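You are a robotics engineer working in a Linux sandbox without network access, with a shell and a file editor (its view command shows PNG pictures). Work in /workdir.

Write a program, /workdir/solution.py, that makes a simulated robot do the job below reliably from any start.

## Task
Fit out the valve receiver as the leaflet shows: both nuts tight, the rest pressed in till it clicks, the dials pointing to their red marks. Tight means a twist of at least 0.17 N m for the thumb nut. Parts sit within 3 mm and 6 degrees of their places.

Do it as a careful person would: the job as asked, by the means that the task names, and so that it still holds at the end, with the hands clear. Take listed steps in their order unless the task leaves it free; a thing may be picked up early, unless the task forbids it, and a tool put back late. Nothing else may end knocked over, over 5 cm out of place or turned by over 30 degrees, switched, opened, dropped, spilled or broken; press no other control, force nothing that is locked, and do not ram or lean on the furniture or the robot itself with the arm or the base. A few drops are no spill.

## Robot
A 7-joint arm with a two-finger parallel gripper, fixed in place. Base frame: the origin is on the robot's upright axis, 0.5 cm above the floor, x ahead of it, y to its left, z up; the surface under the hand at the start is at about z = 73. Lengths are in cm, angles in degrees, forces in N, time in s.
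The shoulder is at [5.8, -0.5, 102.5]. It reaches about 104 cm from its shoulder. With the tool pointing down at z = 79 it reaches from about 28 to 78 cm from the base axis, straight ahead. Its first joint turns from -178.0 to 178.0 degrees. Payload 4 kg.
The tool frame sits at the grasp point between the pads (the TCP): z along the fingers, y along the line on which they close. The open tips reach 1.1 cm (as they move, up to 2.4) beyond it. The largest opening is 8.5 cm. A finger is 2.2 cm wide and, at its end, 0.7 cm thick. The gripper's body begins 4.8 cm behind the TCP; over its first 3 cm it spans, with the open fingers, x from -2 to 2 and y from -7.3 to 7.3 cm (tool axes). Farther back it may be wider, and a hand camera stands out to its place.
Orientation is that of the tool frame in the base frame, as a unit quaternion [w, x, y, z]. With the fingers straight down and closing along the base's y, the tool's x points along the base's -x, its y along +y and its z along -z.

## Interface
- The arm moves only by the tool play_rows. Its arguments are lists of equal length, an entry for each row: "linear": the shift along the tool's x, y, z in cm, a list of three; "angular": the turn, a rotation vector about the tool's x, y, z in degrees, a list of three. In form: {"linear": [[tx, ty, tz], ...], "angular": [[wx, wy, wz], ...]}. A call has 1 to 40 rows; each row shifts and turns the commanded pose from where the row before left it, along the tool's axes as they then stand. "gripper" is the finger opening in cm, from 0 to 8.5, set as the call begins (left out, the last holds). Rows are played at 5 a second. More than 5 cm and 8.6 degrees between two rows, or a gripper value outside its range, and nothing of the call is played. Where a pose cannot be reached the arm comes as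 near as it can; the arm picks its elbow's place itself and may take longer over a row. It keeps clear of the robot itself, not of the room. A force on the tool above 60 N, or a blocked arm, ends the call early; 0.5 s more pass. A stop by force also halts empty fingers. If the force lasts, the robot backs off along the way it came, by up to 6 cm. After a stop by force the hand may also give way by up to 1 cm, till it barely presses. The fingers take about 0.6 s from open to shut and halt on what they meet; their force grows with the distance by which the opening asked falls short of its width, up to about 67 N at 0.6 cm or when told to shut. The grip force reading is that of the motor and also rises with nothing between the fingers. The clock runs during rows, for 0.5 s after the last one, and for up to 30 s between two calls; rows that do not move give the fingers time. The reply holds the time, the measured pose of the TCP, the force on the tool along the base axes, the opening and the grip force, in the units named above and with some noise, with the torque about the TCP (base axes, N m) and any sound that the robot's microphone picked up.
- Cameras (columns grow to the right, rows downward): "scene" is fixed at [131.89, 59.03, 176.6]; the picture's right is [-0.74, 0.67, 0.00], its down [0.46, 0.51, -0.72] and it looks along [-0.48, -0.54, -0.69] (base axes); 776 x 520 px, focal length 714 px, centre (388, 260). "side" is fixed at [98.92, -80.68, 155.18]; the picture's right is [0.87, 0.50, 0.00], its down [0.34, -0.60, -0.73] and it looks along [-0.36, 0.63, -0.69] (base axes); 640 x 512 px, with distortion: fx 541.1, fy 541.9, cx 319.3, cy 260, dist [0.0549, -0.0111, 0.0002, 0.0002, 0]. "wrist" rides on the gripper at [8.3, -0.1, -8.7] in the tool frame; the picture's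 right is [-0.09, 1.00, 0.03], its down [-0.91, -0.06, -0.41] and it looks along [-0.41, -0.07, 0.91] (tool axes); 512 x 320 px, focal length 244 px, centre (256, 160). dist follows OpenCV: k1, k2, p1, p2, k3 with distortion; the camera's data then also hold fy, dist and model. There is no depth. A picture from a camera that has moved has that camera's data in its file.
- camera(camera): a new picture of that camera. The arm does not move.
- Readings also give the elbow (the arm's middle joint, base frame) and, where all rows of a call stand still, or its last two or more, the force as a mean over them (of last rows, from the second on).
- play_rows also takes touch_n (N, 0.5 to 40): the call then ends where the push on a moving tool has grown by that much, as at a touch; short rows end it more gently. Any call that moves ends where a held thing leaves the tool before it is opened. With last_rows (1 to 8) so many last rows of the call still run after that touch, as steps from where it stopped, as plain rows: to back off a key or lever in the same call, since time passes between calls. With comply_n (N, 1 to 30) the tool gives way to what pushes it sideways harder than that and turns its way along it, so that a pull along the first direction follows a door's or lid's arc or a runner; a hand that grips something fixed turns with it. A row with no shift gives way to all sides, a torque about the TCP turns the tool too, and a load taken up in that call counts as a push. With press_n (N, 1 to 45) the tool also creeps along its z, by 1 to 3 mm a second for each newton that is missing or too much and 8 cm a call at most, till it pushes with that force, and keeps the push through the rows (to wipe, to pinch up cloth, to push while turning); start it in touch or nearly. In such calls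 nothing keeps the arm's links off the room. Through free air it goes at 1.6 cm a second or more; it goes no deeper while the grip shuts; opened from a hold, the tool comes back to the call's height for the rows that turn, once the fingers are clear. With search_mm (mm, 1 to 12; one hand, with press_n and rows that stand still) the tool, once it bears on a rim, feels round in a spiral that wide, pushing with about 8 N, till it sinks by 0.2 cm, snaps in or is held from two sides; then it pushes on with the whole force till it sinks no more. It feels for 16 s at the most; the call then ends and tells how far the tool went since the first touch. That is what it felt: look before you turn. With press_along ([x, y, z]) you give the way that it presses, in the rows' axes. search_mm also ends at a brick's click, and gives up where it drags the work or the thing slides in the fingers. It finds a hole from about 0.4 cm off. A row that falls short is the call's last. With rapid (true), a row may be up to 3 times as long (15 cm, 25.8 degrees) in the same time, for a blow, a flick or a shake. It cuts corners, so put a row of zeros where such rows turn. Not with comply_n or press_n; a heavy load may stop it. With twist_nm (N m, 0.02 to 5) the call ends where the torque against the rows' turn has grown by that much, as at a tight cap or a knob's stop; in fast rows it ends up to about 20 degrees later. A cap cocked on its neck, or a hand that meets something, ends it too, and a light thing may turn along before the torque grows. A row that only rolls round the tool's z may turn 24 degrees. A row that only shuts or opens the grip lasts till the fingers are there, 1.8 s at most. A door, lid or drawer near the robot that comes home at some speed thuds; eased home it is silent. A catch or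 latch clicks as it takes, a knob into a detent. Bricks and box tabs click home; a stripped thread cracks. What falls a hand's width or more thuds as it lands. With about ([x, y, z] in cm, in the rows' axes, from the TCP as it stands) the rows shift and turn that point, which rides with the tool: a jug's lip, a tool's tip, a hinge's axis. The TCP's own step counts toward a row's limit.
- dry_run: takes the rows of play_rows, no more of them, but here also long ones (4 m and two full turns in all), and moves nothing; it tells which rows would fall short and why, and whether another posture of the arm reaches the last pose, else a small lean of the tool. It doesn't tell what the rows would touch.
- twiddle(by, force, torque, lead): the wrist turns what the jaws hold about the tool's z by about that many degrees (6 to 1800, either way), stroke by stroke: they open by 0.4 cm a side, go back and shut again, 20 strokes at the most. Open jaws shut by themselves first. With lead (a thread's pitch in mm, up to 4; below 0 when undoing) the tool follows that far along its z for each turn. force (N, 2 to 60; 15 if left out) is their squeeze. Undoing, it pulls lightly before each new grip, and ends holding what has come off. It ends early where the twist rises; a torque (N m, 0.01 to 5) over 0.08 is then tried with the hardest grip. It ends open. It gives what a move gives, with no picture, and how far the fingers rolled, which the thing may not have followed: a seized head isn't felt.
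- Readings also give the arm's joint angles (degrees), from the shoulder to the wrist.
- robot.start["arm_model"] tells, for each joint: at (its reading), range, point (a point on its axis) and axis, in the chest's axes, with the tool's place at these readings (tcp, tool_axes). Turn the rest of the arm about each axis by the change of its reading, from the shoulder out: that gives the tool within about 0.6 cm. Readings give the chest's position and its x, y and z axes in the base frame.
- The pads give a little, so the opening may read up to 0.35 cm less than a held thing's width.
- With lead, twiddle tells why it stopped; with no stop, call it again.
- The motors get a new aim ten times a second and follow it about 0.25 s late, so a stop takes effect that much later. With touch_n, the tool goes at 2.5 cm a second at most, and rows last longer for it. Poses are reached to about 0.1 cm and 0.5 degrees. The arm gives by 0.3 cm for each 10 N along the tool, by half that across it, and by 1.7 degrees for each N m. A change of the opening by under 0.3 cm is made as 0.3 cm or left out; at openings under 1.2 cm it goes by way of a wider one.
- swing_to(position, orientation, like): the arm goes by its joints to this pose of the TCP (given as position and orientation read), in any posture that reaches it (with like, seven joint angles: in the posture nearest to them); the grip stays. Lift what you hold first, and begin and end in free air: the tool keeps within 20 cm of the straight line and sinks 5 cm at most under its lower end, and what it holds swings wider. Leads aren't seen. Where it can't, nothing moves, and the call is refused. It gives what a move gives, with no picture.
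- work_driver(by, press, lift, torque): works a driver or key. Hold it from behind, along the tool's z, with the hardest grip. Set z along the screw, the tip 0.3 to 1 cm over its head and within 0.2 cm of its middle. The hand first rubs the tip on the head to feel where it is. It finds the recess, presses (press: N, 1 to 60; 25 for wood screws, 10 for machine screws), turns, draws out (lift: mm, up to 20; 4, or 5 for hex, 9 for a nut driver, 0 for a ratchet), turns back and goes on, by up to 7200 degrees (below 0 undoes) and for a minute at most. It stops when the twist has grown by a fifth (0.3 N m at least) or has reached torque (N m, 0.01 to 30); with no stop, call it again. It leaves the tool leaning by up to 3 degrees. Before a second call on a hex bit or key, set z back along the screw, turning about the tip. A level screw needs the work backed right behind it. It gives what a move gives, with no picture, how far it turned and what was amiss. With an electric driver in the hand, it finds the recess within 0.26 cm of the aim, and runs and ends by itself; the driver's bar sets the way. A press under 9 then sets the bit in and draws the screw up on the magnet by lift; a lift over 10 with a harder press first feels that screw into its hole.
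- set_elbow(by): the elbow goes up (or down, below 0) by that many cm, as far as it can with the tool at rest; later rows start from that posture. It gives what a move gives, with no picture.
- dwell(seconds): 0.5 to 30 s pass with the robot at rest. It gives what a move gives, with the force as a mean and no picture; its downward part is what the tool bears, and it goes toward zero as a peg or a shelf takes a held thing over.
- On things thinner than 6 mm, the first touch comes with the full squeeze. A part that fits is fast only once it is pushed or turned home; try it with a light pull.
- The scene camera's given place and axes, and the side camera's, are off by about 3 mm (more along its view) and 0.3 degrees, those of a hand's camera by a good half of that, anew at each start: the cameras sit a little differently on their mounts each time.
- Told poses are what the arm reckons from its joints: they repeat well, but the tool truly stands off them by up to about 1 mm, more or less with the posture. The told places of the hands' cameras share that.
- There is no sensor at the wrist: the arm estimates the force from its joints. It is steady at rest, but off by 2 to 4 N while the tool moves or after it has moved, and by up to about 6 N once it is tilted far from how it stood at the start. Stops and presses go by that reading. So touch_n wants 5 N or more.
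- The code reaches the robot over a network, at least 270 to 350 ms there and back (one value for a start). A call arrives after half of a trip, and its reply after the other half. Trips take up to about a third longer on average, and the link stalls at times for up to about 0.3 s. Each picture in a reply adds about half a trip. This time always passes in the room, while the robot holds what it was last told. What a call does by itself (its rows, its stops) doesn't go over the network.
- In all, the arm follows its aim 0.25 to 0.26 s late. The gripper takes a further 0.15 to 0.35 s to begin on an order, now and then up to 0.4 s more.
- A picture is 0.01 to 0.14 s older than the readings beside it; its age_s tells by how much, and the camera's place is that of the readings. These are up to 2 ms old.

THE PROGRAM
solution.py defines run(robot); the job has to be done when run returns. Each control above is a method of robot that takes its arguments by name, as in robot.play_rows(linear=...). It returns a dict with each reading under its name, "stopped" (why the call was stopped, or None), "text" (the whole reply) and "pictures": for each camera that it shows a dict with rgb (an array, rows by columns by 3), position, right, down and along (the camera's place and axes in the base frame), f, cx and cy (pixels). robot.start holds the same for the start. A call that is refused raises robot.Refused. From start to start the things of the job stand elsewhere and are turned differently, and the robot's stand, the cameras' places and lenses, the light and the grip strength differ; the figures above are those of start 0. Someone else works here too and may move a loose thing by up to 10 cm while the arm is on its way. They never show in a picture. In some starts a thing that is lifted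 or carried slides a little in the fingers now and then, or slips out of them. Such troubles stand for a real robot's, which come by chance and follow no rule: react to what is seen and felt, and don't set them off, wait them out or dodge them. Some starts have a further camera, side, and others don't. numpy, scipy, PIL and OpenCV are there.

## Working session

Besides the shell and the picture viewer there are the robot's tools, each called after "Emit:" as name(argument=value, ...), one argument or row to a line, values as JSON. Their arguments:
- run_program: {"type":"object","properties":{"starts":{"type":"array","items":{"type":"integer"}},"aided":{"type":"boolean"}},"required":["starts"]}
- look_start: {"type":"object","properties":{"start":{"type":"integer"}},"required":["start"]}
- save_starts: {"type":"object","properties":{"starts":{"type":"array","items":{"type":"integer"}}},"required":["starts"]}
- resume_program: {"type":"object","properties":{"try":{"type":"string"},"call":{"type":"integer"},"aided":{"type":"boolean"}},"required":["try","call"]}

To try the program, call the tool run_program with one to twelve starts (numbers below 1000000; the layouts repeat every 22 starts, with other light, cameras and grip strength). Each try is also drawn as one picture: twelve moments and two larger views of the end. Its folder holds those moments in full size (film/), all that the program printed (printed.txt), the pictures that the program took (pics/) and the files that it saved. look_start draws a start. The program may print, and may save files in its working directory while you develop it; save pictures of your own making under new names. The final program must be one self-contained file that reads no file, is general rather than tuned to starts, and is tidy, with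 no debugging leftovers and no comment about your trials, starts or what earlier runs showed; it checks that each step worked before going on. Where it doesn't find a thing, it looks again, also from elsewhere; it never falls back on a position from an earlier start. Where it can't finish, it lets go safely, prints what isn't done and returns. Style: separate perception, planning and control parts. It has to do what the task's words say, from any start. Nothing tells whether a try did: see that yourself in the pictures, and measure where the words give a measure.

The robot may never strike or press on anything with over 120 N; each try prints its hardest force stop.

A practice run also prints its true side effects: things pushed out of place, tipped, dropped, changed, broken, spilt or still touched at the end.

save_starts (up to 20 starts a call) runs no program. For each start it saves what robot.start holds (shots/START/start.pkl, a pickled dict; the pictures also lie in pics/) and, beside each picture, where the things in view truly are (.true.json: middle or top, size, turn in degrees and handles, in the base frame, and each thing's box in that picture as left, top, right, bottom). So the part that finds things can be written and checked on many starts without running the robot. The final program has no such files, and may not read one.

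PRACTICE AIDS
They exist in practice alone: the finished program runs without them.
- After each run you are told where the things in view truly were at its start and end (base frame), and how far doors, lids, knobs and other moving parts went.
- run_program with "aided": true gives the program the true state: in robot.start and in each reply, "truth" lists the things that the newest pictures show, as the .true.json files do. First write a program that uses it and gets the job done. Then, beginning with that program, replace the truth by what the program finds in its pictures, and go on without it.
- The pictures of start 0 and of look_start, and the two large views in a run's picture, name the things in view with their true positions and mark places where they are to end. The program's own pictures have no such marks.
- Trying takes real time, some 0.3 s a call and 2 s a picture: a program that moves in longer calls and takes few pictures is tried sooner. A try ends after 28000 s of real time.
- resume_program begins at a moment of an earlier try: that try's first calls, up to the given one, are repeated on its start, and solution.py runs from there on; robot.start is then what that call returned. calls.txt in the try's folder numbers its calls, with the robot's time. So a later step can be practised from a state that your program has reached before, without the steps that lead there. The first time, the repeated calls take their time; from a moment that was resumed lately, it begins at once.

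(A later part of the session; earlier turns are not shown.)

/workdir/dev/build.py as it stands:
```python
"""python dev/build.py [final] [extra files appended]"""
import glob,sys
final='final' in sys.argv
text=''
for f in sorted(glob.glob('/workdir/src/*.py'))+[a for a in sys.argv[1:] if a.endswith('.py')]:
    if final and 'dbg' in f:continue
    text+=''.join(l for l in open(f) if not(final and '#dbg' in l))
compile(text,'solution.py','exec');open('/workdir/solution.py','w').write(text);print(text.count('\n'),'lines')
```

```bash
cd /workdir && sed -e "s/ q \[[^]]*\]//; s/ T \[[^]]*\]//; s/ F \[[^]]*\]//" runs/027_start87/log.txt | cut -c1-170 | grep -v "^cabinet\|^board\|^moment" | head -75
```

```text
   relay inf None None True
   relay 4.9 [47.52 62.64 74.77] [0. 1. 0.] False
plan relay 5.9 lean 28.0 [-0.75 -0.    1.91] 5.9 condenser back 0.0
   . 2 819.6 play_ {'n': 2, 'd': [0.0, 0.0, 0.0], 'gripper': 5.9} p [80.02, 16.57, 81.24] g 5.89 0.1 
   . 3 821.3 play_ {'n': 2, 'd': [-0.26, -0.54, -2.94]} p [80.08, 16.55, 84.23] g 5.89 0.1 
   . 4 826.5 swing {} p [81.95, 14.51, 86.59] g 5.89 0.0 
   . 5 829.7 play_ {'n': 6, 'd': [-2.79, 0.01, 5.29], 'touch_n': 12} p [81.98, 14.48, 80.63] g 5.89 0.1 
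hover shift [-0.02 -0.01  0.  ]
d201_hover_condenser q 0.94 true-est [ 0.01 -0.17  0.02] tilt 90/90 yaw 140.0/141
   . 7 832.8 play_ {'n': 8, 'd': [-1.44, -0.01, 2.65], 'touch_n': 7} p [81.97, 14.49, 77.61] g 5.89 0.0 
   . 8 834.4 play_ {'n': 2, 'd': [0.0, 0.0, 0.0], 'gripper': 3.8} p [81.98, 14.5, 77.64] g 3.81 0.2 
   . 9 836.1 play_ {'n': 2, 'd': [0.0, 0.0, 0.0], 'gripper': 3.49} p [81.98, 14.5, 77.65] g 3.67 19.3 
width 3.67 for 4.1 arrived True
   . 10 838.4 play_ {'n': 7, 'd': [1.41, 0.01, -2.65], 'touch_n': 25} p [81.95, 14.51, 80.64] g 3.67 19.6 
hold q 0.54 [-0.    0.21  0.03] [-0.01 -2.09  1.02] other 0.53 [-0.01  0.21  0.04] [ 0.22 -4.31  0.83] 
d202_lifted_condenser q 0.28 true-est [ 0.05 -0.22 -0.01] tilt 90/91 yaw 141.0/140
laying 0.5   [40.11 68.12 74.77] [0. 1. 0.]
   . 12 841.3 play_ {'n': 3, 'd': [2.82, 0.01, -5.3]} p [81.97, 14.47, 86.61] g 3.67 19.9 
   . 13 847.8 swing {} p [38.94, 68.06, 88.8] g 3.67 19.4 
   . 14 852.3 play_ {'n': 9, 'd': [-4.5, -0.07, 7.77], 'touch_n': 12} p [38.96, 68.03, 79.88] g 3.67 19.7 
   . 15 854.7 play_ {'n': 8, 'd': [-1.49, -0.02, 2.62], 'touch_n': 7} p [39.02, 68.09, 76.96] g 3.67 19.4 
   . 16 856.4 play_ {'n': 2, 'd': [0.0, 0.0, 0.0], 'gripper': 5.6} p [39.01, 68.07, 76.8] g 5.64 0.1 
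   . 17 857.8 play_ {'n': 3, 'd': [1.5, 0.0, -2.6]} p [38.99, 68.05, 79.78] g 5.64 0.0 
== condenser attempt 1 call 17 t 858 cpu 4 wall 41
   . 18 859.6 play_ {'n': 3, 'd': [3.0, 0.05, -5.2]} p [38.94, 68.03, 85.87] g 5.64 0.0 
   . 19 861.5 swing {} p [41.66, 64.18, 85.47] g 5.64 0.0 
   . 20 864.8 play_ {'n': 7, 'd': [-2.24, -0.43, 5.62], 'touch_n': 12} p [41.68, 64.11, 79.31] g 5.64 0.1 
   . 22 866.8 play_ {'n': 3, 'd': [2.2, 0.43, -5.57]} p [41.65, 64.09, 85.28] g 5.64 0.1 
   . 23 870.0 swing {} p [39.45, 68.14, 87.28] g 5.64 0.0 
   . 24 873.2 play_ {'n': 6, 'd': [2.35, -0.69, 5.42], 'touch_n': 12} p [39.5, 68.12, 81.34] g 5.64 0.0 
refit 0.87 search 0.87
tumbled 0.87
d203_inspect_condenser q 0.87 true-est [ 0.06 -0.06 -0.01] tilt 90/90 yaw -89.0/-90
plan direct 2.9 lean 44.0 [-0.75 -0.    2.05] 4.5 condenser back 0.0
   . 26 880.0 play_ {'n': 2, 'd': [0.0, 0.0, 0.0], 'gripper': 4.5} p [39.5, 68.15, 81.41] g 4.56 0.0 
   . 27 881.4 play_ {'n': 2, 'd': [-1.19, 0.34, -2.73]} p [39.49, 68.09, 84.41] g 4.56 0.1 
   . 28 892.1 swing {} p [37.78, 68.19, 88.77] g 4.56 0.0 
   . 29 896.5 play_ {'n': 9, 'd': [-6.25, 0.02, 6.43], 'touch_n': 12} p [37.78, 68.16, 79.82] g 4.56 0.1 
hover shift [-0.12  0.07 -0.  ]
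d204_hover_condenser q 1.07 true-est [ 0.19 -0.12 -0.01] tilt 90/90 yaw -89.0/-89
   . 31 899.5 play_ {'n': 8, 'd': [-2.19, -0.03, 2.09], 'touch_n': 7} p [37.64, 68.16, 76.87] g 4.56 0.0 
   . 32 901.7 play_ {'n': 2, 'd': [0.0, 0.0, 0.0], 'gripper': 2.4} p [37.65, 68.14, 76.86] g 2.73 24.7 
width 2.73 for 2.7 arrived True
   . 33 904.0 play_ {'n': 7, 'd': [2.09, -0.02, -2.16], 'touch_n': 25} p [37.64, 68.17, 79.86] g 2.73 24.7 
hold q 0.58 [ 0.02 -0.01  0.03] [ 0.05 -0.    0.08] other 0.58 [ 0.05 -0.01  0.07] [ 0.02 10.3   0.01] 
d205_lifted_condenser q 0.51 true-est [ 0.18 -0.15  0.04] tilt 90/90 yaw -89.0/-89
seating 2.2 lean 46.0
   . 35 907.4 play_ {'n': 5, 'd': [9.02, -0.05, -9.36]} p [37.56, 68.17, 92.87] g 2.73 24.9 
   . 36 910.7 swing {} p [35.41, 61.31, 86.16] g 2.73 24.8 
   . 37 913.8 swing {} p [36.68, 58.71, 90.41] g 2.73 24.7 
   . swing_to REFUSED it found no way there; nothing moved
   . 39 917.1 swing {} p [47.75, 50.36, 96.66] g 2.73 24.6 
   . 40 920.3 swing {} p [55.5, 28.89, 95.92] g 2.73 23.8 
   . 41 924.7 play_ {'n': 10, 'd': [6.48, -0.02, 6.28], 'touch_n': 12} p [55.55, 28.98, 86.92] g 2.73 24.7 
hold q 0.14 [0.03 0.05 0.06] [ 0.08 -0.2  -0.07] other 0.19 [0.04 0.01 0.03] [-0.92 -1.23  0.68] 
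d206_seat_condenser q 0.14 true-est [ 0.1  -0.12 -0.03] tilt 0/1 yaw 131.0/131
   . 43 926.8 play_ {'n': 3, 'd': [0.84, -0.17, 0.77], 'gripper': 0} p [55.64, 28.86, 85.73] g 2.73 77.0 
hold q 0.14 [ 0.03 -0.02  0.02] [ 0.23 -0.03 -0.32] other 0.21 [-2.05  0.03 -0.69] [  0.8  -66.34  -0.43] 
d207_seat_condenser q 0.14 true-est [0.12 0.   0.01] tilt 1/0 yaw 131.0/131
   . 45 928.8 play_ {'n': 2, 'd': [0.36, 0.02, 0.35], 'gripper': 0} p [55.56, 28.91, 85.34] g 2.73 77.3 
   . 46 931.7 play_ {'n': 15, 'd': [1.16, -0.07, 1.16], 'touch_n': 11} p [55.63, 28.76, 84.89] g 2.73 77.4 {'stopped': 'stopped in row 10: the force on the tool changed b
   . 47 936.1 play_ {'n': 18, 'd': [0.08, 0.02, -0.08], 'press_n': 14} p [55.76, 28.93, 84.92] g 2.73 77.4 
poke [0. 0. 0.] [-0.06 -0.11 -0.08] [ 0.2  -0.07 -0.01] elev 15
hold q 0.12 [0.02 0.05 0.03] [0.08 2.99 0.09] other 0.17 [0.02 0.05 0.06] [-0.85 14.93  0.39] 
d208_stuck_condenser q 0.14 true-est [0.21 0.   0.06] tilt 1/2 yaw 131.0/131
seen [ 0.13 -0.04 -0.02]
   . 49 938.3 play_ {'n': 3, 'd': [-1.17, 0.0, -1.09]} p [55.55, 28.81, 85.45] g 2.73 77.1 
   . 50 941.5 play_ {'n': 15, 'd': [1.17, 0.03, 1.31], 'touch_n': 11} p [55.66, 28.91, 84.96] g 2.73 77.1 {'stopped': 'stopped in row 12: the force on the tool changed by
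   . 51 946.0 play_ {'n': 18, 'd': [0.08, 0.02, -0.08], 'press_n': 14} p [55.65, 28.92, 84.91] g 2.73 77.2 
poke [0.03 0.04 0.  ] [ 0.06 -0.   -0.01] [ 0.11 -0.01 -0.01] elev 15
hold q 0.14 [0.02 0.05 0.05] [-0.16  1.09  0.09] other 0.14 [0.01 0.04 0.06] [-0.97 15.98  0.59] 
d209_stuck_condenser q 0.07 true-est [ 0.19 -0.01  0.08] tilt 1/0 yaw 131.0/131
seen [ 0.18  0.02 -0.04]
   . 53 948.9 play_ {'n': 3, 'd': [-1.18, -0.0, -1.08]} p [55.54, 28.91, 85.34] g 2.73 77.4 
   . 54 952.3 play_ {'n': 16, 'd': [1.01, -0.06, 1.32], 'touch_n': 11} p [55.85, 28.97, 84.95] g 2.73 77.3 {'stopped': 'stopped in row 13: the force on the tool changed b
```

```bash
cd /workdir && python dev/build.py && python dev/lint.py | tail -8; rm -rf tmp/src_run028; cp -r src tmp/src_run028
```

```text
2897 lines
unused import os
odd attrs {'play_rows', 'time', 'equations', 'print', 'query', 'swing_to', 'format_exc', 'process_time'}
long lines [1626, 1676, 1677, 1997, 2800, 2812, 2826, 2829, 2836, 2841, 2846, 2849, 2854, 2867, 2887, 2891, 2895]
```

Emit:
run_program(
  starts=[88,89,90,91,92,95,97,100,101,102,105,108],
  aided=true,
)

```text
start 88: the program ran to its end; ended at 3049 s after 1376 calls; force stops 0; side effects: none; picture: runs/028_start88/film.png
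truly, at the start (base frame, cm): receiver cabinet middle [72.7, -12.7, 77.3], turned -1.0 degrees; iron transformer middle [42.2, 13.1, 75.6], turned 83.0 degrees; red valve middle [45.3, -52.0, 74.9], turned -166.0 degrees; gold valve middle [78.1, -43.0, 74.7], turned 178.0 degrees; silver valve middle [45.8, -32.0, 75.4], turned -178.0 degrees; green tuning coil middle [56.8, -45.0, 77.6], turned 90.0 degrees; orange tuning coil middle [58.9, -31.3, 74.5], turned 77.0 degrees; plug-in condenser middle [60.0, -48.1, 74.5], turned -62.0 degrees; plug-in condenser middle [46.8, -44.5, 74.5], turned 158.0 degrees; tuning dial middle [63.9, -0.8, 74.9], turned -63.0 degrees; tuning dial middle [64.2, 21.4, 74.9], turned -78.0 degrees; pilot light middle [46.4, -37.0, 74.5], turned -16.0 degrees; thumb nut middle [54.3, -2.2, 74.7], turned 46.0 degrees; thumb nut middle [58.4, 12.4, 74.7], turned 175.0 degrees; loudspeaker horn middle [53.9, 5.8, 77.0], turned 79.0 degrees; receiver leaflet middle [34.2, -14.1, 86.3], turned 90.0 degrees
truly, at the end (base frame, cm): receiver cabinet middle [73.2, -13.0, 77.2], turned 0.0 degrees; iron transformer middle [85.3, -13.1, 80.7], turned 179.0 degrees; red valve middle [68.2, -8.1, 83.7], turned 180.0 degrees; gold valve middle [73.5, -8.1, 83.5], turned 90.0 degrees; silver valve middle [79.0, -8.0, 83.3], turned 90.0 degrees; green tuning coil middle [62.1, -7.0, 83.4], turned 0.0 degrees; orange tuning coil middle [62.0, -10.9, 82.8], turned 179.0 degrees; plug-in condenser middle [76.2, -12.4, 81.0], turned -1.0 degrees; plug-in condenser middle [70.6, -12.4, 81.2], turned 0.0 degrees; tuning dial middle [68.2, -17.3, 80.6], turned 0.0 degrees; tuning dial middle [75.1, -17.3, 80.3], turned 0.0 degrees; pilot light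 middle [80.5, -17.3, 80.9], turned 167.0 degrees; thumb nut middle [85.2, -18.0, 79.9], turned 109.0 degrees; thumb nut middle [85.2, -8.1, 79.9], turned 155.0 degrees; loudspeaker horn middle [61.7, -17.8, 85.6], turned 0.0 degrees; teal project board middle [56.6, -14.0, 75.5], turned 90.0 degrees

start 89: the program ran to its end; ended at 2861 s after 1227 calls; force stops 0; side effects: none; picture: runs/028_start89/film.png
truly, at the start (base frame, cm): receiver cabinet middle [60.9, 4.2, 78.5], turned 83.0 degrees; iron transformer middle [54.4, 34.4, 77.0], turned 95.0 degrees; red valve middle [41.5, -30.8, 75.9], turned -136.0 degrees; gold valve middle [66.8, -31.6, 75.9], turned 66.0 degrees; silver valve middle [48.1, -16.3, 76.6], turned -92.0 degrees; green tuning coil middle [54.9, -25.0, 78.7], turned 83.0 degrees; orange tuning coil middle [65.8, -15.5, 75.7], turned 141.0 degrees; plug-in condenser middle [65.4, -23.5, 75.7], turned -55.0 degrees; plug-in condenser middle [57.0, -28.9, 75.7], turned 133.0 degrees; tuning dial middle [68.4, 22.0, 76.1], turned 110.0 degrees; tuning dial middle [69.4, 38.8, 75.8], turned -26.0 degrees; pilot light middle [66.1, -19.7, 75.7], turned 88.0 degrees; thumb nut middle [51.0, 15.7, 75.9], turned -94.0 degrees; thumb nut middle [62.0, 29.5, 75.9], turned 176.0 degrees; loudspeaker horn middle [53.2, 25.4, 78.3], turned 26.0 degrees; receiver leaflet middle [35.8, 6.1, 87.6], turned 83.0 degrees
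truly, at the end (base frame, cm): receiver cabinet middle [62.3, 4.2, 78.5], turned 83.0 degrees; iron transformer middle [63.6, 15.4, 82.3], turned 83.0 degrees; red valve middle [57.1, -0.4, 84.5], turned 173.0 degrees; gold valve middle [57.6, 4.8, 84.5], turned 83.0 degrees; silver valve middle [58.2, 9.9, 84.5], turned 173.0 degrees; green tuning coil middle [55.4, -6.0, 84.0], turned -97.0 degrees; orange tuning coil middle [59.1, -6.4, 83.4], turned 84.0 degrees; plug-in condenser middle [61.4, 1.7, 82.2], turned 83.0 degrees; plug-in condenser middle [62.0, 6.9, 82.2], turned 83.0 degrees; tuning dial middle [65.8, -1.1, 81.6], turned 83.0 degrees; tuning dial middle [66.6, 5.4, 81.6], turned 83.0 degrees; pilot light middle [67.2, 10.5, 82.3], turned -115.0 degrees; thumb nut middle [68.3, 14.9, 81.5], turned -144.0 degrees; thumb nut middle [58.9, 16.0, 81.5], turned -16.0 degrees; loudspeaker horn middle [65.6, -7.6, 86.0], turned 83.0 degrees; teal project board middle [59.1, 4.5, 76.6], turned 83.0 degrees

start 90: the program ran to its end; ended at 2300 s after 1009 calls; force stops 0; side effects: none; picture: runs/028_start90/film.png
truly, at the start (base frame, cm): receiver cabinet middle [70.9, -8.2, 77.7], turned -14.0 degrees; iron transformer middle [41.5, 23.7, 75.4], turned -179.0 degrees; red valve middle [53.8, -47.1, 75.0], turned -46.0 degrees; gold valve middle [46.4, -57.1, 75.0], turned -6.0 degrees; silver valve middle [48.9, -27.3, 78.5], turned 90.0 degrees; green tuning coil middle [55.8, -39.2, 78.0], turned 90.0 degrees; orange tuning coil middle [59.8, -28.2, 75.4], turned 173.0 degrees; plug-in condenser middle [60.4, -37.4, 74.9], turned 125.0 degrees; plug-in condenser middle [62.5, 26.7, 74.9], turned 29.0 degrees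; tuning dial middle [66.8, 10.9, 75.2], turned -75.0 degrees; tuning dial middle [62.5, 21.8, 75.2], turned 46.0 degrees; pilot light middle [59.2, -44.6, 74.1], turned -46.0 degrees; thumb nut middle [58.9, 8.7, 75.1], turned -81.0 degrees; thumb nut middle [66.5, -35.9, 75.1], turned -92.0 degrees; loudspeaker horn middle [51.0, 6.4, 77.4], turned 1.0 degrees; receiver leaflet middle [33.1, -8.4, 86.7], turned 90.0 degrees
truly, at the end (base frame, cm): receiver cabinet middle [71.4, -7.9, 77.6], turned -17.0 degrees; iron transformer middle [82.9, -11.4, 81.1], turned 163.0 degrees; red valve middle [68.0, -1.7, 84.0], turned 73.0 degrees; gold valve middle [73.1, -3.3, 83.8], turned 163.0 degrees; silver valve middle [78.2, -4.8, 83.6], turned 163.0 degrees; green tuning coil middle [62.5, 1.0, 83.7], turned 163.0 degrees; orange tuning coil middle [61.3, -2.7, 83.1], turned 163.0 degrees; plug-in condenser middle [69.1, -6.5, 81.6], turned 163.0 degrees; plug-in condenser middle [74.4, -8.1, 81.4], turned 163.0 degrees; tuning dial middle [65.4, -10.5, 81.0], turned -16.0 degrees; tuning dial middle [72.0, -12.5, 80.8], turned -16.0 degrees; pilot light middle [77.1, -14.0, 81.4], turned -123.0 degrees; thumb nut middle [81.4, -16.0, 80.4], turned 23.0 degrees; thumb nut middle [84.2, -6.6, 80.3], turned -122.0 degrees; loudspeaker horn middle [59.1, -9.2, 85.9], turned -17.0 degrees; teal project board middle [55.7, -8.1, 75.8], turned 90.0 degrees

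start 91: the program ran to its end; ended at 3276 s after 1423 calls; force stops 0; side effects: none; picture: runs/028_start91/film.png
truly, at the start (base frame, cm): receiver cabinet middle [67.5, -9.5, 77.8], turned 43.0 degrees; iron transformer middle [50.2, 21.6, 76.3], turned -73.0 degrees; red valve middle [54.7, -46.2, 75.4], turned 41.0 degrees; gold valve middle [63.3, -34.3, 75.8], turned -56.0 degrees; silver valve middle [53.9, -28.8, 78.5], turned 96.0 degrees; green tuning coil middle [61.8, -39.7, 78.0], turned 96.0 degrees; orange tuning coil middle [71.2, -25.9, 75.0], turned -113.0 degrees; plug-in condenser middle [72.1, -37.4, 74.9], turned -43.0 degrees; plug-in condenser middle [51.8, -39.8, 74.9], turned 139.0 degrees; tuning dial middle [69.3, 10.8, 75.1], turned -73.0 degrees; tuning dial middle [64.6, 19.3, 75.3], turned 106.0 degrees; pilot light middle [58.7, -41.7, 75.0], turned -176.0 degrees; thumb nut middle [66.0, 25.8, 75.1], turned 57.0 degrees; thumb nut middle [32.4, 14.0, 74.3], turned 79.0 degrees; loudspeaker horn middle [49.8, 11.0, 79.8], turned -174.0 degrees; receiver leaflet middle [35.8, -10.1, 86.7], turned 95.0 degrees
truly, at the end (base frame, cm): receiver cabinet middle [67.5, -9.5, 77.8], turned 43.0 degrees; iron transformer middle [76.0, -1.7, 81.6], turned 42.0 degrees; red valve middle [60.4, -9.5, 83.9], turned -137.0 degrees; gold valve middle [64.3, -5.9, 83.9], turned 133.0 degrees; silver valve middle [68.1, -2.4, 83.9], turned 133.0 degrees; green tuning coil middle [55.4, -12.8, 83.4], turned -137.0 degrees; orange tuning coil middle [58.0, -15.6, 82.8], turned -137.0 degrees; plug-in condenser middle [69.1, -7.2, 81.6], turned 43.0 degrees; plug-in condenser middle [65.2, -10.9, 81.6], turned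 42.0 degrees; tuning dial middle [71.7, -11.4, 80.9], turned 42.0 degrees; tuning dial middle [66.7, -16.0, 80.9], turned 43.0 degrees; pilot light middle [75.5, -7.9, 81.7], turned -91.0 degrees; thumb nut middle [72.8, 1.9, 80.9], turned -163.0 degrees; thumb nut middle [79.3, -5.2, 80.9], turned 66.0 degrees; loudspeaker horn middle [62.4, -20.8, 85.5], turned 44.0 degrees; teal project board middle [58.8, -9.6, 75.9], turned 96.0 degrees

start 92: the program ran to its end; ended at 2304 s after 1015 calls; force stops 0; side effects: none; picture: runs/028_start92/film.png
truly, at the start (base frame, cm): receiver cabinet middle [62.6, 41.1, 78.6], turned -174.0 degrees; iron transformer middle [26.9, 53.7, 77.2], turned 25.0 degrees; red valve middle [61.0, 2.9, 76.3], turned -35.0 degrees; gold valve middle [84.1, 8.4, 76.0], turned 149.0 degrees; silver valve middle [58.0, 16.4, 79.3], turned 129.0 degrees; green tuning coil middle [70.1, 11.8, 78.8], turned -51.0 degrees; orange tuning coil middle [68.7, 22.9, 76.9], turned 32.0 degrees; plug-in condenser middle [72.2, 26.3, 75.8], turned -33.0 degrees; plug-in condenser middle [73.7, 5.4, 75.1], turned 41.0 degrees; tuning dial middle [47.7, 52.0, 76.2], turned -57.0 degrees; tuning dial middle [34.0, 68.5, 75.5], turned 94.0 degrees; pilot light middle [76.6, 23.2, 75.3], turned 94.0 degrees; thumb nut middle [41.1, 47.4, 76.0], turned 128.0 degrees; thumb nut middle [19.8, 44.3, 75.3], turned 5.0 degrees; loudspeaker horn middle [37.7, 43.0, 78.3], turned 11.0 degrees; receiver leaflet middle [34.1, 20.4, 87.7], turned 129.0 degrees
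truly, at the end (base frame, cm): receiver cabinet middle [63.0, 41.4, 78.6], turned -178.0 degrees; iron transformer middle [52.0, 41.0, 82.7], turned 2.0 degrees; red valve middle [68.5, 37.3, 84.5], turned -88.0 degrees; gold valve middle [63.4, 37.0, 84.6], turned 2.0 degrees; silver valve middle [58.3, 36.7, 84.8], turned -178.0 degrees; green tuning coil middle [74.2, 36.4, 83.7], turned 2.0 degrees; orange tuning coil middle [74.0, 40.1, 83.1], turned -178.0 degrees; plug-in condenser middle [60.5, 40.8, 82.3], turned -177.0 degrees; plug-in condenser middle [65.7, 41.0, 82.1], turned -178.0 degrees; tuning dial middle [67.8, 45.8, 81.3], turned -178.0 degrees; tuning dial middle [61.2, 45.5, 81.5], turned -177.0 degrees; pilot light middle [56.2, 45.3, 82.4], turned 143.0 degrees; thumb nut middle [52.1, 36.4, 82.0], turned 126.0 degrees; thumb nut middle [51.7, 45.7, 81.8], turned -69.0 degrees; loudspeaker horn middle [74.2, 46.7, 85.5], turned -178.0 degrees; teal project board middle [51.8, 34.6, 76.8], turned 129.0 degrees

start 95: the program ran to its end; ended at 2368 s after 984 calls; force stops 0; side effects: none; picture: runs/028_start95/film.png
truly, at the start (base frame, cm): receiver cabinet middle [49.6, 18.9, 78.3], turned 39.0 degrees; iron transformer middle [65.9, -10.1, 76.8], turned 90.0 degrees; red valve middle [64.2, 37.5, 76.5], turned -59.0 degrees; gold valve middle [59.7, 40.5, 76.4], turned -3.0 degrees; silver valve middle [82.9, 52.9, 75.6], turned -177.0 degrees; green tuning coil middle [62.2, 51.4, 78.5], turned -89.0 degrees; orange tuning coil middle [49.6, 45.9, 75.2], turned 52.0 degrees; plug-in condenser middle [66.8, 58.0, 74.6], turned 14.0 degrees; plug-in condenser middle [63.8, 45.4, 75.4], turned -153.0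 degrees; tuning dial middle [54.8, 1.4, 75.8], turned 138.0 degrees; tuning dial middle [53.6, -6.8, 75.8], turned 66.0 degrees; pilot light middle [48.6, 54.3, 74.7], turned -149.0 degrees; thumb nut middle [71.1, 14.5, 75.6], turned 137.0 degrees; thumb nut middle [76.8, -5.0, 74.8], turned -109.0 degrees; loudspeaker horn middle [63.5, -3.2, 77.9], turned -89.0 degrees
truly, at the end (base frame, cm): receiver cabinet middle [49.3, 18.9, 78.2], turned 38.0 degrees; iron transformer middle [58.2, 26.0, 82.5], turned 38.0 degrees; red valve middle [41.9, 19.2, 84.1], turned -142.0 degrees; gold valve middle [46.0, 22.6, 84.3], turned -142.0 degrees; silver valve middle [50.2, 25.9, 84.5], turned -142.0 degrees; green tuning coil middle [36.7, 16.4, 83.3], turned -142.0 degrees; orange tuning coil middle [39.1, 13.4, 82.8], turned -142.0 degrees; plug-in condenser middle [46.7, 17.6, 81.9], turned -143.0 degrees; plug-in condenser middle [50.9, 21.0, 82.1], turned -142.0 degrees; tuning dial middle [47.9, 12.4, 81.3], turned 38.0 degrees; tuning dial middle [53.2, 16.6, 81.5], turned 39.0 degrees; pilot light middle [57.2, 19.9, 82.5], turned -2.0 degrees; thumb nut middle [61.3, 22.3, 81.8], turned -180.0 degrees; thumb nut middle [55.2, 29.9, 81.6], turned -32.0 degrees; loudspeaker horn middle [42.9, 7.8, 85.7], turned 38.0 degrees; teal project board middle [62.6, 21.0, 76.4], turned -89.0 degrees

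start 97: the program ran to its end; ended at 2500 s after 1094 calls; force stops 0; side effects: none; picture: runs/028_start97/film.png
truly, at the start (base frame, cm): receiver cabinet middle [58.2, 42.6, 77.3], turned 31.0 degrees; iron transformer middle [33.4, 56.0, 75.8], turned -51.0 degrees; red valve middle [94.7, 20.7, 74.6], turned 35.0 degrees; gold valve middle [64.2, 10.5, 78.1], turned 128.0 degrees; silver valve middle [57.3, 11.0, 75.3], turned -138.0 degrees; green tuning coil middle [72.8, 10.6, 77.5], turned 128.0 degrees; orange tuning coil middle [60.4, 5.8, 74.2], turned 91.0 degrees; plug-in condenser middle [68.9, 20.2, 74.4], turned 31.0 degrees; plug-in condenser middle [78.3, 7.6, 74.0], turned 123.0 degrees; tuning dial middle [45.5, 56.2, 74.8], turned -162.0 degrees; tuning dial middle [35.6, 67.4, 74.4], turned -138.0 degrees; pilot light middle [65.8, -2.6, 73.7], turned -151.0 degrees; thumb nut middle [39.3, 53.2, 74.6], turned -151.0 degrees; thumb nut middle [29.7, 61.7, 73.8], turned 165.0 degrees; loudspeaker horn middle [34.9, 47.1, 79.3], turned -142.0 degrees; receiver leaflet middle [36.1, 20.6, 86.2], turned 128.0 degrees
truly, at the end (base frame, cm): receiver cabinet middle [58.0, 42.8, 77.3], turned 27.0 degrees; iron transformer middle [68.5, 47.9, 81.2], turned 27.0 degrees; red valve middle [51.1, 44.7, 83.5], turned -63.0 degrees; gold valve middle [55.8, 47.1, 83.5], turned -153.0 degrees; silver valve middle [60.7, 49.5, 83.5], turned 117.0 degrees; green tuning coil middle [45.3, 42.9, 83.0], turned 26.0 degrees; orange tuning coil middle [47.1, 39.5, 82.4], turned -153.0 degrees; plug-in condenser middle [60.2, 44.5, 81.1], turned -153.0 degrees; plug-in condenser middle [55.3, 42.1, 81.1], turned 26.0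 degrees; tuning dial middle [61.5, 39.7, 80.4], turned 26.0 degrees; tuning dial middle [55.4, 36.7, 80.4], turned 26.0 degrees; pilot light middle [66.2, 42.1, 81.2], turned 166.0 degrees; thumb nut middle [66.2, 52.3, 80.4], turned 155.0 degrees; thumb nut middle [70.6, 43.6, 80.4], turned 101.0 degrees; loudspeaker horn middle [49.8, 33.2, 85.1], turned 27.0 degrees; receiver leaflet middle [35.8, 21.3, 86.2], turned 128.0 degrees

start 100: the program ran to its end; ended at 2130 s after 892 calls; force stops 0; side effects: none; picture: runs/028_start100/film.png
truly, at the start (base frame, cm): receiver cabinet middle [60.5, 3.4, 77.8], turned 1.0 degrees; iron transformer middle [54.4, 32.9, 76.4], turned 91.0 degrees; red valve middle [49.4, -26.2, 75.9], turned -67.0 degrees; gold valve middle [33.7, -28.2, 75.2], turned 144.0 degrees; silver valve middle [78.8, -22.7, 75.2], turned 147.0 degrees; green tuning coil middle [58.1, -27.4, 78.0], turned 91.0 degrees; orange tuning coil middle [66.1, -35.0, 74.4], turned -158.0 degrees; plug-in condenser middle [69.5, -30.7, 75.0], turned 86.0 degrees; plug-in condenser middle [56.2, -35.0, 74.3], turned -50.0 degrees; tuning dial middle [70.0, 21.1, 75.1], turned 18.0 degrees; tuning dial middle [65.2, 33.0, 75.4], turned 86.0 degrees; pilot light middle [54.4, -27.4, 75.1], turned -57.0 degrees; thumb nut middle [60.4, 15.4, 75.3], turned -8.0 degrees; thumb nut middle [33.4, 30.0, 74.5], turned 95.0 degrees; loudspeaker horn middle [50.2, 22.4, 77.6], turned 4.0 degrees; receiver leaflet middle [35.0, 1.4, 86.9], turned 91.0 degrees
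truly, at the end (base frame, cm): receiver cabinet middle [60.8, 3.3, 77.8], turned 1.0 degrees; iron transformer middle [72.0, 3.4, 81.5], turned -179.0 degrees; red valve middle [55.7, 7.9, 83.8], turned -179.0 degrees; gold valve middle [60.7, 7.9, 83.7], turned -179.0 degrees; silver valve middle [65.9, 8.0, 83.8], turned -179.0 degrees; green tuning coil middle [49.9, 8.7, 83.2], turned -179.0 degrees; orange tuning coil middle [50.0, 5.0, 82.7], turned 1.0 degrees; plug-in condenser middle [63.4, 3.9, 81.5], turned 1.0 degrees; plug-in condenser middle [58.2, 3.8, 81.5], turned 2.0 degrees; tuning dial middle [62.5, -0.7, 80.8], turned 1.0 degrees; tuning dial middle [56.0, -0.8, 80.8], turned 1.0 degrees; pilot light middle [67.5, -0.7, 81.6], turned -112.0 degrees; thumb nut middle [72.0, -1.2, 80.8], turned 87.0 degrees; thumb nut middle [71.8, 8.1, 80.8], turned 128.0 degrees; loudspeaker horn middle [49.8, -1.5, 85.2], turned 2.0 degrees; receiver leaflet middle [35.0, 1.4, 86.9], turned 91.0 degrees

start 101: the program ran to its end; ended at 2974 s after 1257 calls; force stops 0; side effects: none; picture: runs/028_start101/film.png
truly, at the start (base frame, cm): receiver cabinet middle [48.9, 47.8, 77.4], turned 39.0 degrees; iron transformer middle [18.2, 55.5, 75.9], turned 126.0 degrees; red valve middle [67.3, 17.2, 78.1], turned 139.0 degrees; gold valve middle [59.4, 19.4, 75.5], turned -173.0 degrees; silver valve middle [72.7, 28.8, 75.5], turned -11.0 degrees; green tuning coil middle [70.7, 23.1, 77.6], turned 139.0 degrees; orange tuning coil middle [72.7, 14.5, 74.2], turned -108.0 degrees; plug-in condenser middle [66.3, 32.4, 74.6], turned -41.0 degrees; plug-in condenser middle [76.1, 33.8, 74.4], turned 135.0 degrees; tuning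 dial middle [43.1, 64.1, 74.6], turned -161.0 degrees; tuning dial middle [29.8, 66.9, 74.9], turned -46.0 degrees; pilot light middle [79.1, 21.0, 73.8], turned -52.0 degrees; thumb nut middle [36.1, 56.3, 74.8], turned -81.0 degrees; thumb nut middle [23.4, 70.3, 74.0], turned -51.0 degrees; loudspeaker horn middle [27.4, 51.2, 79.4], turned -131.0 degrees; receiver leaflet middle [33.2, 25.5, 86.4], turned 139.0 degrees
truly, at the end (base frame, cm): receiver cabinet middle [49.2, 48.0, 77.4], turned 39.0 degrees; iron transformer middle [58.2, 55.1, 81.2], turned 39.0 degrees; red valve middle [42.1, 48.4, 83.5], turned -51.0 degrees; gold valve middle [46.2, 51.7, 83.5], turned 129.0 degrees; silver valve middle [50.4, 54.9, 83.5], turned 39.0 degrees; green tuning coil middle [37.0, 45.5, 82.9], turned -141.0 degrees; orange tuning coil middle [39.4, 42.6, 82.4], turned -142.0 degrees; plug-in condenser middle [46.7, 46.8, 81.1], turned 38.0 degrees; plug-in condenser middle [50.9, 50.1, 81.1], turned 39.0 degrees; tuning dial middle [53.1, 45.8, 80.5], turned 38.0 degrees; tuning dial middle [47.9, 41.6, 80.5], turned 40.0 degrees; pilot light middle [57.2, 49.0, 81.3], turned -72.0 degrees; thumb nut middle [61.1, 51.4, 80.5], turned 149.0 degrees; thumb nut middle [55.1, 58.8, 80.5], turned 121.0 degrees; loudspeaker horn middle [43.2, 37.1, 85.0], turned 38.0 degrees; receiver leaflet middle [33.2, 25.5, 86.4], turned 139.0 degrees

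start 102: the program ran to its end; ended at 2189 s after 946 calls; force stops 0; side effects: none; picture: runs/028_start102/film.png
truly, at the start (base frame, cm): receiver cabinet middle [52.0, 36.8, 78.0], turned -131.0 degrees; iron transformer middle [75.8, 22.4, 76.5], turned -52.0 degrees; red valve middle [26.4, 67.4, 75.3], turned -53.0 degrees; gold valve middle [37.9, 68.9, 76.1], turned -6.0 degrees; silver valve middle [41.2, 60.9, 76.1], turned -18.0 degrees; green tuning coil middle [31.0, 62.5, 78.2], turned -45.0 degrees; orange tuning coil middle [17.9, 60.5, 74.5], turned -104.0 degrees; plug-in condenser middle [26.0, 53.0, 75.2], turned -37.0 degrees; plug-in condenser middle [28.1, 49.9, 75.2], turned 152.0 degrees; tuning dial middle [60.8, 24.1, 75.6], turned 108.0 degrees; tuning dial middle [76.5, 9.6, 74.8], turned -106.0 degrees; pilot light middle [24.5, 56.1, 75.2], turned 117.0 degrees; thumb nut middle [64.3, 11.3, 74.9], turned -49.0 degrees; thumb nut middle [71.2, 24.9, 75.4], turned 57.0 degrees; loudspeaker horn middle [71.0, 32.2, 79.9], turned 45.0 degrees
truly, at the end (base frame, cm): receiver cabinet middle [52.0, 36.9, 78.0], turned -131.0 degrees; iron transformer middle [44.6, 28.6, 81.7], turned 49.0 degrees; red valve middle [58.9, 37.7, 83.9], turned -131.0 degrees; gold valve middle [55.4, 33.8, 83.9], turned -131.0 degrees; silver valve middle [52.1, 30.0, 83.9], turned -131.0 degrees; green tuning coil middle [63.3, 41.3, 83.4], turned -131.0 degrees; orange tuning coil middle [60.5, 43.8, 82.8], turned 50.0 degrees; plug-in condenser middle [54.1, 38.5, 81.6], turned -131.0 degrees; plug-in condenser middle [50.7, 34.6, 81.6], turned -132.0 degrees; tuning dial middle [47.9, 38.4, 81.0], turned -132.0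 degrees; tuning dial middle [52.1, 43.2, 81.0], turned -131.0 degrees; pilot light middle [44.5, 34.6, 81.7], turned 96.0 degrees; thumb nut middle [48.1, 25.5, 81.0], turned 174.0 degrees; thumb nut middle [41.2, 31.7, 81.0], turned -130.0 degrees; loudspeaker horn middle [55.9, 48.3, 85.4], turned -131.0 degrees; receiver leaflet middle [67.6, 58.0, 87.1], turned -45.0 degrees

start 105: the program ran to its end; ended at 2590 s after 1101 calls; force stops 0; side effects: none; picture: runs/028_start105/film.png
truly, at the start (base frame, cm): receiver cabinet middle [65.2, -23.4, 78.6], turned -173.0 degrees; iron transformer middle [48.0, 12.9, 77.1], turned 65.0 degrees; red valve middle [44.2, -55.2, 76.2], turned -77.0 degrees; gold valve middle [45.6, -43.8, 79.3], turned -95.0 degrees; silver valve middle [40.0, -45.0, 76.3], turned 87.0 degrees; green tuning coil middle [51.6, -49.4, 78.7], turned 85.0 degrees; orange tuning coil middle [39.3, -55.3, 75.1], turned -110.0 degrees; plug-in condenser middle [62.3, -51.3, 75.8], turned 178.0 degrees; plug-in condenser middle [56.5, -41.9, 75.8], turned 97.0 degrees; tuning dial middle [68.2, -8.4, 75.8], turned 56.0 degrees; tuning dial middle [62.3, 15.2, 75.4], turned -142.0 degrees; pilot light middle [58.1, -57.2, 75.1], turned -56.0 degrees; thumb nut middle [60.3, -9.5, 76.0], turned -95.0 degrees; thumb nut middle [58.6, 1.3, 76.0], turned -29.0 degrees; loudspeaker horn middle [49.5, 0.7, 80.5], turned 175.0 degrees; receiver leaflet middle [31.8, -18.3, 87.7], turned 85.0 degrees
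truly, at the end (base frame, cm): receiver cabinet middle [65.3, -23.8, 78.6], turned -180.0 degrees; iron transformer middle [54.3, -23.8, 82.3], turned 0.0 degrees; red valve middle [70.4, -28.5, 84.5], turned 90.0 degrees; gold valve middle [65.3, -28.4, 84.5], turned 90.0 degrees; silver valve middle [60.3, -28.4, 84.5], turned 180.0 degrees; green tuning coil middle [76.1, -29.4, 83.9], turned 179.0 degrees; orange tuning coil middle [76.1, -25.7, 83.4], turned 0.0 degrees; plug-in condenser middle [62.7, -24.4, 82.2], turned 0.0 degrees; plug-in condenser middle [67.9, -24.4, 82.2], turned -1.0 degrees; tuning dial middle [63.7, -19.7, 81.5], turned 179.0 degrees; tuning dial middle [70.1, -19.7, 81.5], turned -180.0 degrees; pilot light middle [58.7, -19.7, 82.3], turned -168.0 degrees; thumb nut middle [54.2, -28.4, 81.5], turned -61.0 degrees; thumb nut middle [54.2, -19.2, 81.5], turned -170.0 degrees; loudspeaker horn middle [76.4, -19.2, 85.9], turned -180.0 degrees; teal project board middle [54.3, -20.5, 76.7], turned 85.0 degrees

start 108: the program ran to its end; ended at 1922 s after 842 calls; force stops 0; side effects: none; picture: runs/028_start108/film.png
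truly, at the start (base frame, cm): receiver cabinet middle [77.8, 4.1, 77.1], turned 114.0 degrees; iron transformer middle [57.4, 40.2, 75.9], turned -80.0 degrees; red valve middle [43.8, -16.7, 74.7], turned 158.0 degrees; gold valve middle [71.0, -24.4, 75.2], turned -58.0 degrees; silver valve middle [49.1, -9.1, 75.5], turned 101.0 degrees; green tuning coil middle [57.6, -17.5, 77.4], turned 76.0 degrees; orange tuning coil middle [46.2, -22.9, 74.3], turned -96.0 degrees; plug-in condenser middle [71.9, -16.8, 73.8], turned 21.0 degrees; plug-in condenser middle [55.8, -10.7, 74.5], turned -111.0 degrees; tuning dial middle [68.1, 30.0, 74.9], turned 130.0 degrees; tuning dial middle [65.1, 50.6, 74.2], turned -122.0 degrees; pilot light middle [64.3, -27.1, 73.8], turned 30.0 degrees; thumb nut middle [58.9, 34.3, 74.7], turned -30.0 degrees; thumb nut middle [43.5, 44.3, 74.0], turned -155.0 degrees; loudspeaker horn middle [52.8, 31.4, 79.4], turned 179.0 degrees; receiver leaflet middle [36.5, 11.1, 86.4], turned 90.0 degrees
truly, at the end (base frame, cm): receiver cabinet middle [78.2, 4.4, 77.1], turned 114.0 degrees; iron transformer middle [73.6, 14.8, 81.1], turned 114.0 degrees; red valve middle [76.2, -2.3, 83.3], turned -156.0 degrees; gold valve middle [74.1, 2.4, 83.4], turned -156.0 degrees; silver valve middle [71.9, 7.1, 83.5], turned 114.0 degrees; green tuning coil middle [77.8, -8.1, 82.7], turned 115.0 degrees; orange tuning coil middle [81.2, -6.5, 82.0], turned 115.0 degrees; plug-in condenser middle [78.9, 1.7, 80.8], turned 115.0 degrees; plug-in condenser middle [76.7, 6.6, 80.9], turned 116.0 degrees; tuning dial middle [84.2, 1.6, 80.0], turned 114.0 degrees; tuning dial middle [81.4, 7.7, 80.1], turned 114.0 degrees; pilot light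 middle [79.3, 12.4, 80.9], turned -95.0 degrees; thumb nut middle [77.9, 16.8, 80.2], turned 4.0 degrees; thumb nut middle [69.2, 12.9, 80.5], turned 49.0 degrees; loudspeaker horn middle [87.6, -4.1, 84.4], turned 114.0 degrees; teal project board middle [59.4, 10.1, 75.5], turned 89.0 degrees
```

```bash
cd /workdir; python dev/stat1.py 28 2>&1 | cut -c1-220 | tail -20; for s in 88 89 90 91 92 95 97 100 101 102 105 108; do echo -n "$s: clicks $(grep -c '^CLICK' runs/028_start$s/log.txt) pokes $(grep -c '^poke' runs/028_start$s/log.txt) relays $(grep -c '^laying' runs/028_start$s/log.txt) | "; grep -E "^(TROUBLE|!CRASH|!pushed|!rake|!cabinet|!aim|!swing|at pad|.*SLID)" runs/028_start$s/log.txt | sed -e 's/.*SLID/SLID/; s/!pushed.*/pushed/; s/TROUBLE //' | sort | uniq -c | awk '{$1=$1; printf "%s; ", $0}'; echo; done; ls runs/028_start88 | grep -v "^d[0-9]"
```

```text
028_101 red valve d108 land -0.08 n 12 False [-0.2, 0.04, -2.0] jump 0.03 [0.52, 0.45] hq [0.7, 0.62]  [-0.09  0.    0.01] el 53.0
028_101 red valve d122 land -0.15 n 12 False [0.32, 0.02, -2.0] jump 0.02 [0.52, 0.34] hq [0.63, 0.57]  [-0.03 -0.16  0.15] el 57.0
028_101 red valve d139 land 0.8 n 12 False [-0.6, 0.06, 4.0] jump 0.02 [0.41, 0.46] hq [0.52, 0.41]  [ 0.72 -0.33 -0.64] el 43.0
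028_101 red valve d153 land 0.84 n 10 False [-0.84, -0.04, 0.0] jump 0.02 [0.45, 0.33] hq [0.33, 0.26]  [ 0.31  0.94 -0.9 ] el 43.0
028_102 thumb nut d014 land 0.14 n 9 NO CLICK [0.07, 0.04, 0.0] jump 0.02 [0.42, 0.47] hq [0.36, 0.37]  [ 0.16 -0.05  0.11] el 29.0
028_102 red valve d105 land 0.13 n 12 False [0.24, 0.02, 0.0] jump 0.02 [0.51, 0.37] hq [0.35, 0.37]  [-0.01  0.07 -0.04] el 45.0
028_102 red valve d119 land 0.06 n 6 CLICK [-0.12, 0.11, 4.0] jump 0.05 [0.49, 0.37] hq [0.34, 0.3]  [-0.06  0.08 -0.01] el 44.0
028_105 condenser d045 land 0.05 n 9 NO CLICK [-0.12, -0.05, 0.0] jump 0.05 [0.51, 0.67] hq [0.72, 0.76]  [-0.12  0.24  0.03] el 88.0
028_105 orange coil d091 land -1.03 n 1 CLICK [0.0, 0.0, 0.0] jump 0.21 [0.4, 0.41] hq [0.56, 0.49]  [ 0.09 -0.07 -0.06] el 31.0
028_105 horn d130 land 0.1 n 12 False [-0.07, -0.05, 0.0] jump 0.00 None hq [0.54, 0.54]  [-0.23  0.06 -0.22] el 85.0
028_105 horn d144 land 0.08 n 12 False [-0.01, 0.08, 3.0] jump 0.00 None hq [0.54, 0.54]  [-0.16  0.02 -0.21] el 85.0
028_88 silver valve d116 land -0.96 n 1 NO CLICK [0.0, 0.0, 0.0] jump 0.23 [0.45, 0.61] hq [0.64, 0.61]  [ 0.09  0.   -0.08] el 23.0
028_89 condenser d037 land 0.03 n 12 False [0.41, 0.19, 0.0] jump 0.04 [0.38, 0.61] hq [0.64, 0.68]  [-0.3  -0.02 -0.  ] el 87.0
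028_89 condenser d051 land -0.0 n 12 False [0.43, 0.1, 0.0] jump 0.04 [0.39, 0.6] hq [0.62, 0.64]  [-0.31 -0.04 -0.05] el 87.0
028_89 pilot light d114 land -0.21 n 12 False [0.68, -0.04, 0.0] jump 0.48 [0.35, 0.23] hq [0.21, 0.13]  [-0.04 -0.25 -0.05] el 19.0
028_91 orange coil d133 land 0.44 n 1 NO CLICK [0.0, 0.0, 0.0] jump 0.00 None hq [1.02, 0.96]  [-0.07 -0.01 -0.49] el 82.0
028_91 red valve d159 land 0.2 n 6 CLICK [0.03, -0.05, 5.0] jump 0.02 [0.57, 0.27] hq [0.46, 0.43]  [ 0.01 -0.09 -0.13] el 87.0
028_95 condenser d049 land 0.32 n 5 CLICK [-0.14, 0.03, 0.0] jump 0.05 [0.38, 0.6] hq [-0.03, -0.07]  [-0.01  0.04 -0.29] el 15.0
028_95 red valve d109 land 0.31 n 2 CLICK [-0.33, 0.04, 0.0] jump 0.02 [0.52, 0.3] hq [0.56, 0.57]  [-0.04  0.09 -0.15] el 41.0
028_97 silver valve d108 land 0.09 n 12 False [-0.01, -0.01, 0.0] jump 0.00 None hq [0.4, 0.4]  [ 0.14  0.14 -0.12] el 11.0
88: clicks 11 pokes 18 relays 7 | 2 SLID; 1 at pad edge; 1 it is not where it seemed to be; 
89: clicks 11 pokes 53 relays 9 | 3 !aim failed True; 2 SLID; 
90: clicks 11 pokes 21 relays 3 | 1 it did not go home; 2 it is not between the fingers; 1 no clear way for the arm; 
91: clicks 11 pokes 28 relays 9 | 1 SLID; 1 at pad edge; 1 it has moved; 2 it is not where it seemed to be; 1 it is nowhere to be seen; 4 it slipped out of the fingers; 
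92: clicks 11 pokes 21 relays 6 | 1 SLID; 1 at pad edge; 3 it slipped out of the fingers; 
95: clicks 11 pokes 23 relays 6 | 1 SLID; 2 there is no way to take it; 
97: clicks 11 pokes 29 relays 7 | 1 SLID; 1 at pad edge; 
100: clicks 11 pokes 19 relays 4 | 1 it slipped out of the fingers; 
101: clicks 11 pokes 71 relays 6 | 1 SLID; 3 it slipped out of the fingers; 
102: clicks 11 pokes 45 relays 3 | 
105: clicks 11 pokes 51 relays 8 | 2 SLID; 2 it did not go home; 
108: clicks 11 pokes 20 relays 3 | 
calls.txt
film
film.png
log.txt
pics
printed.txt
solution.py
states.pkl
views.pkl
```

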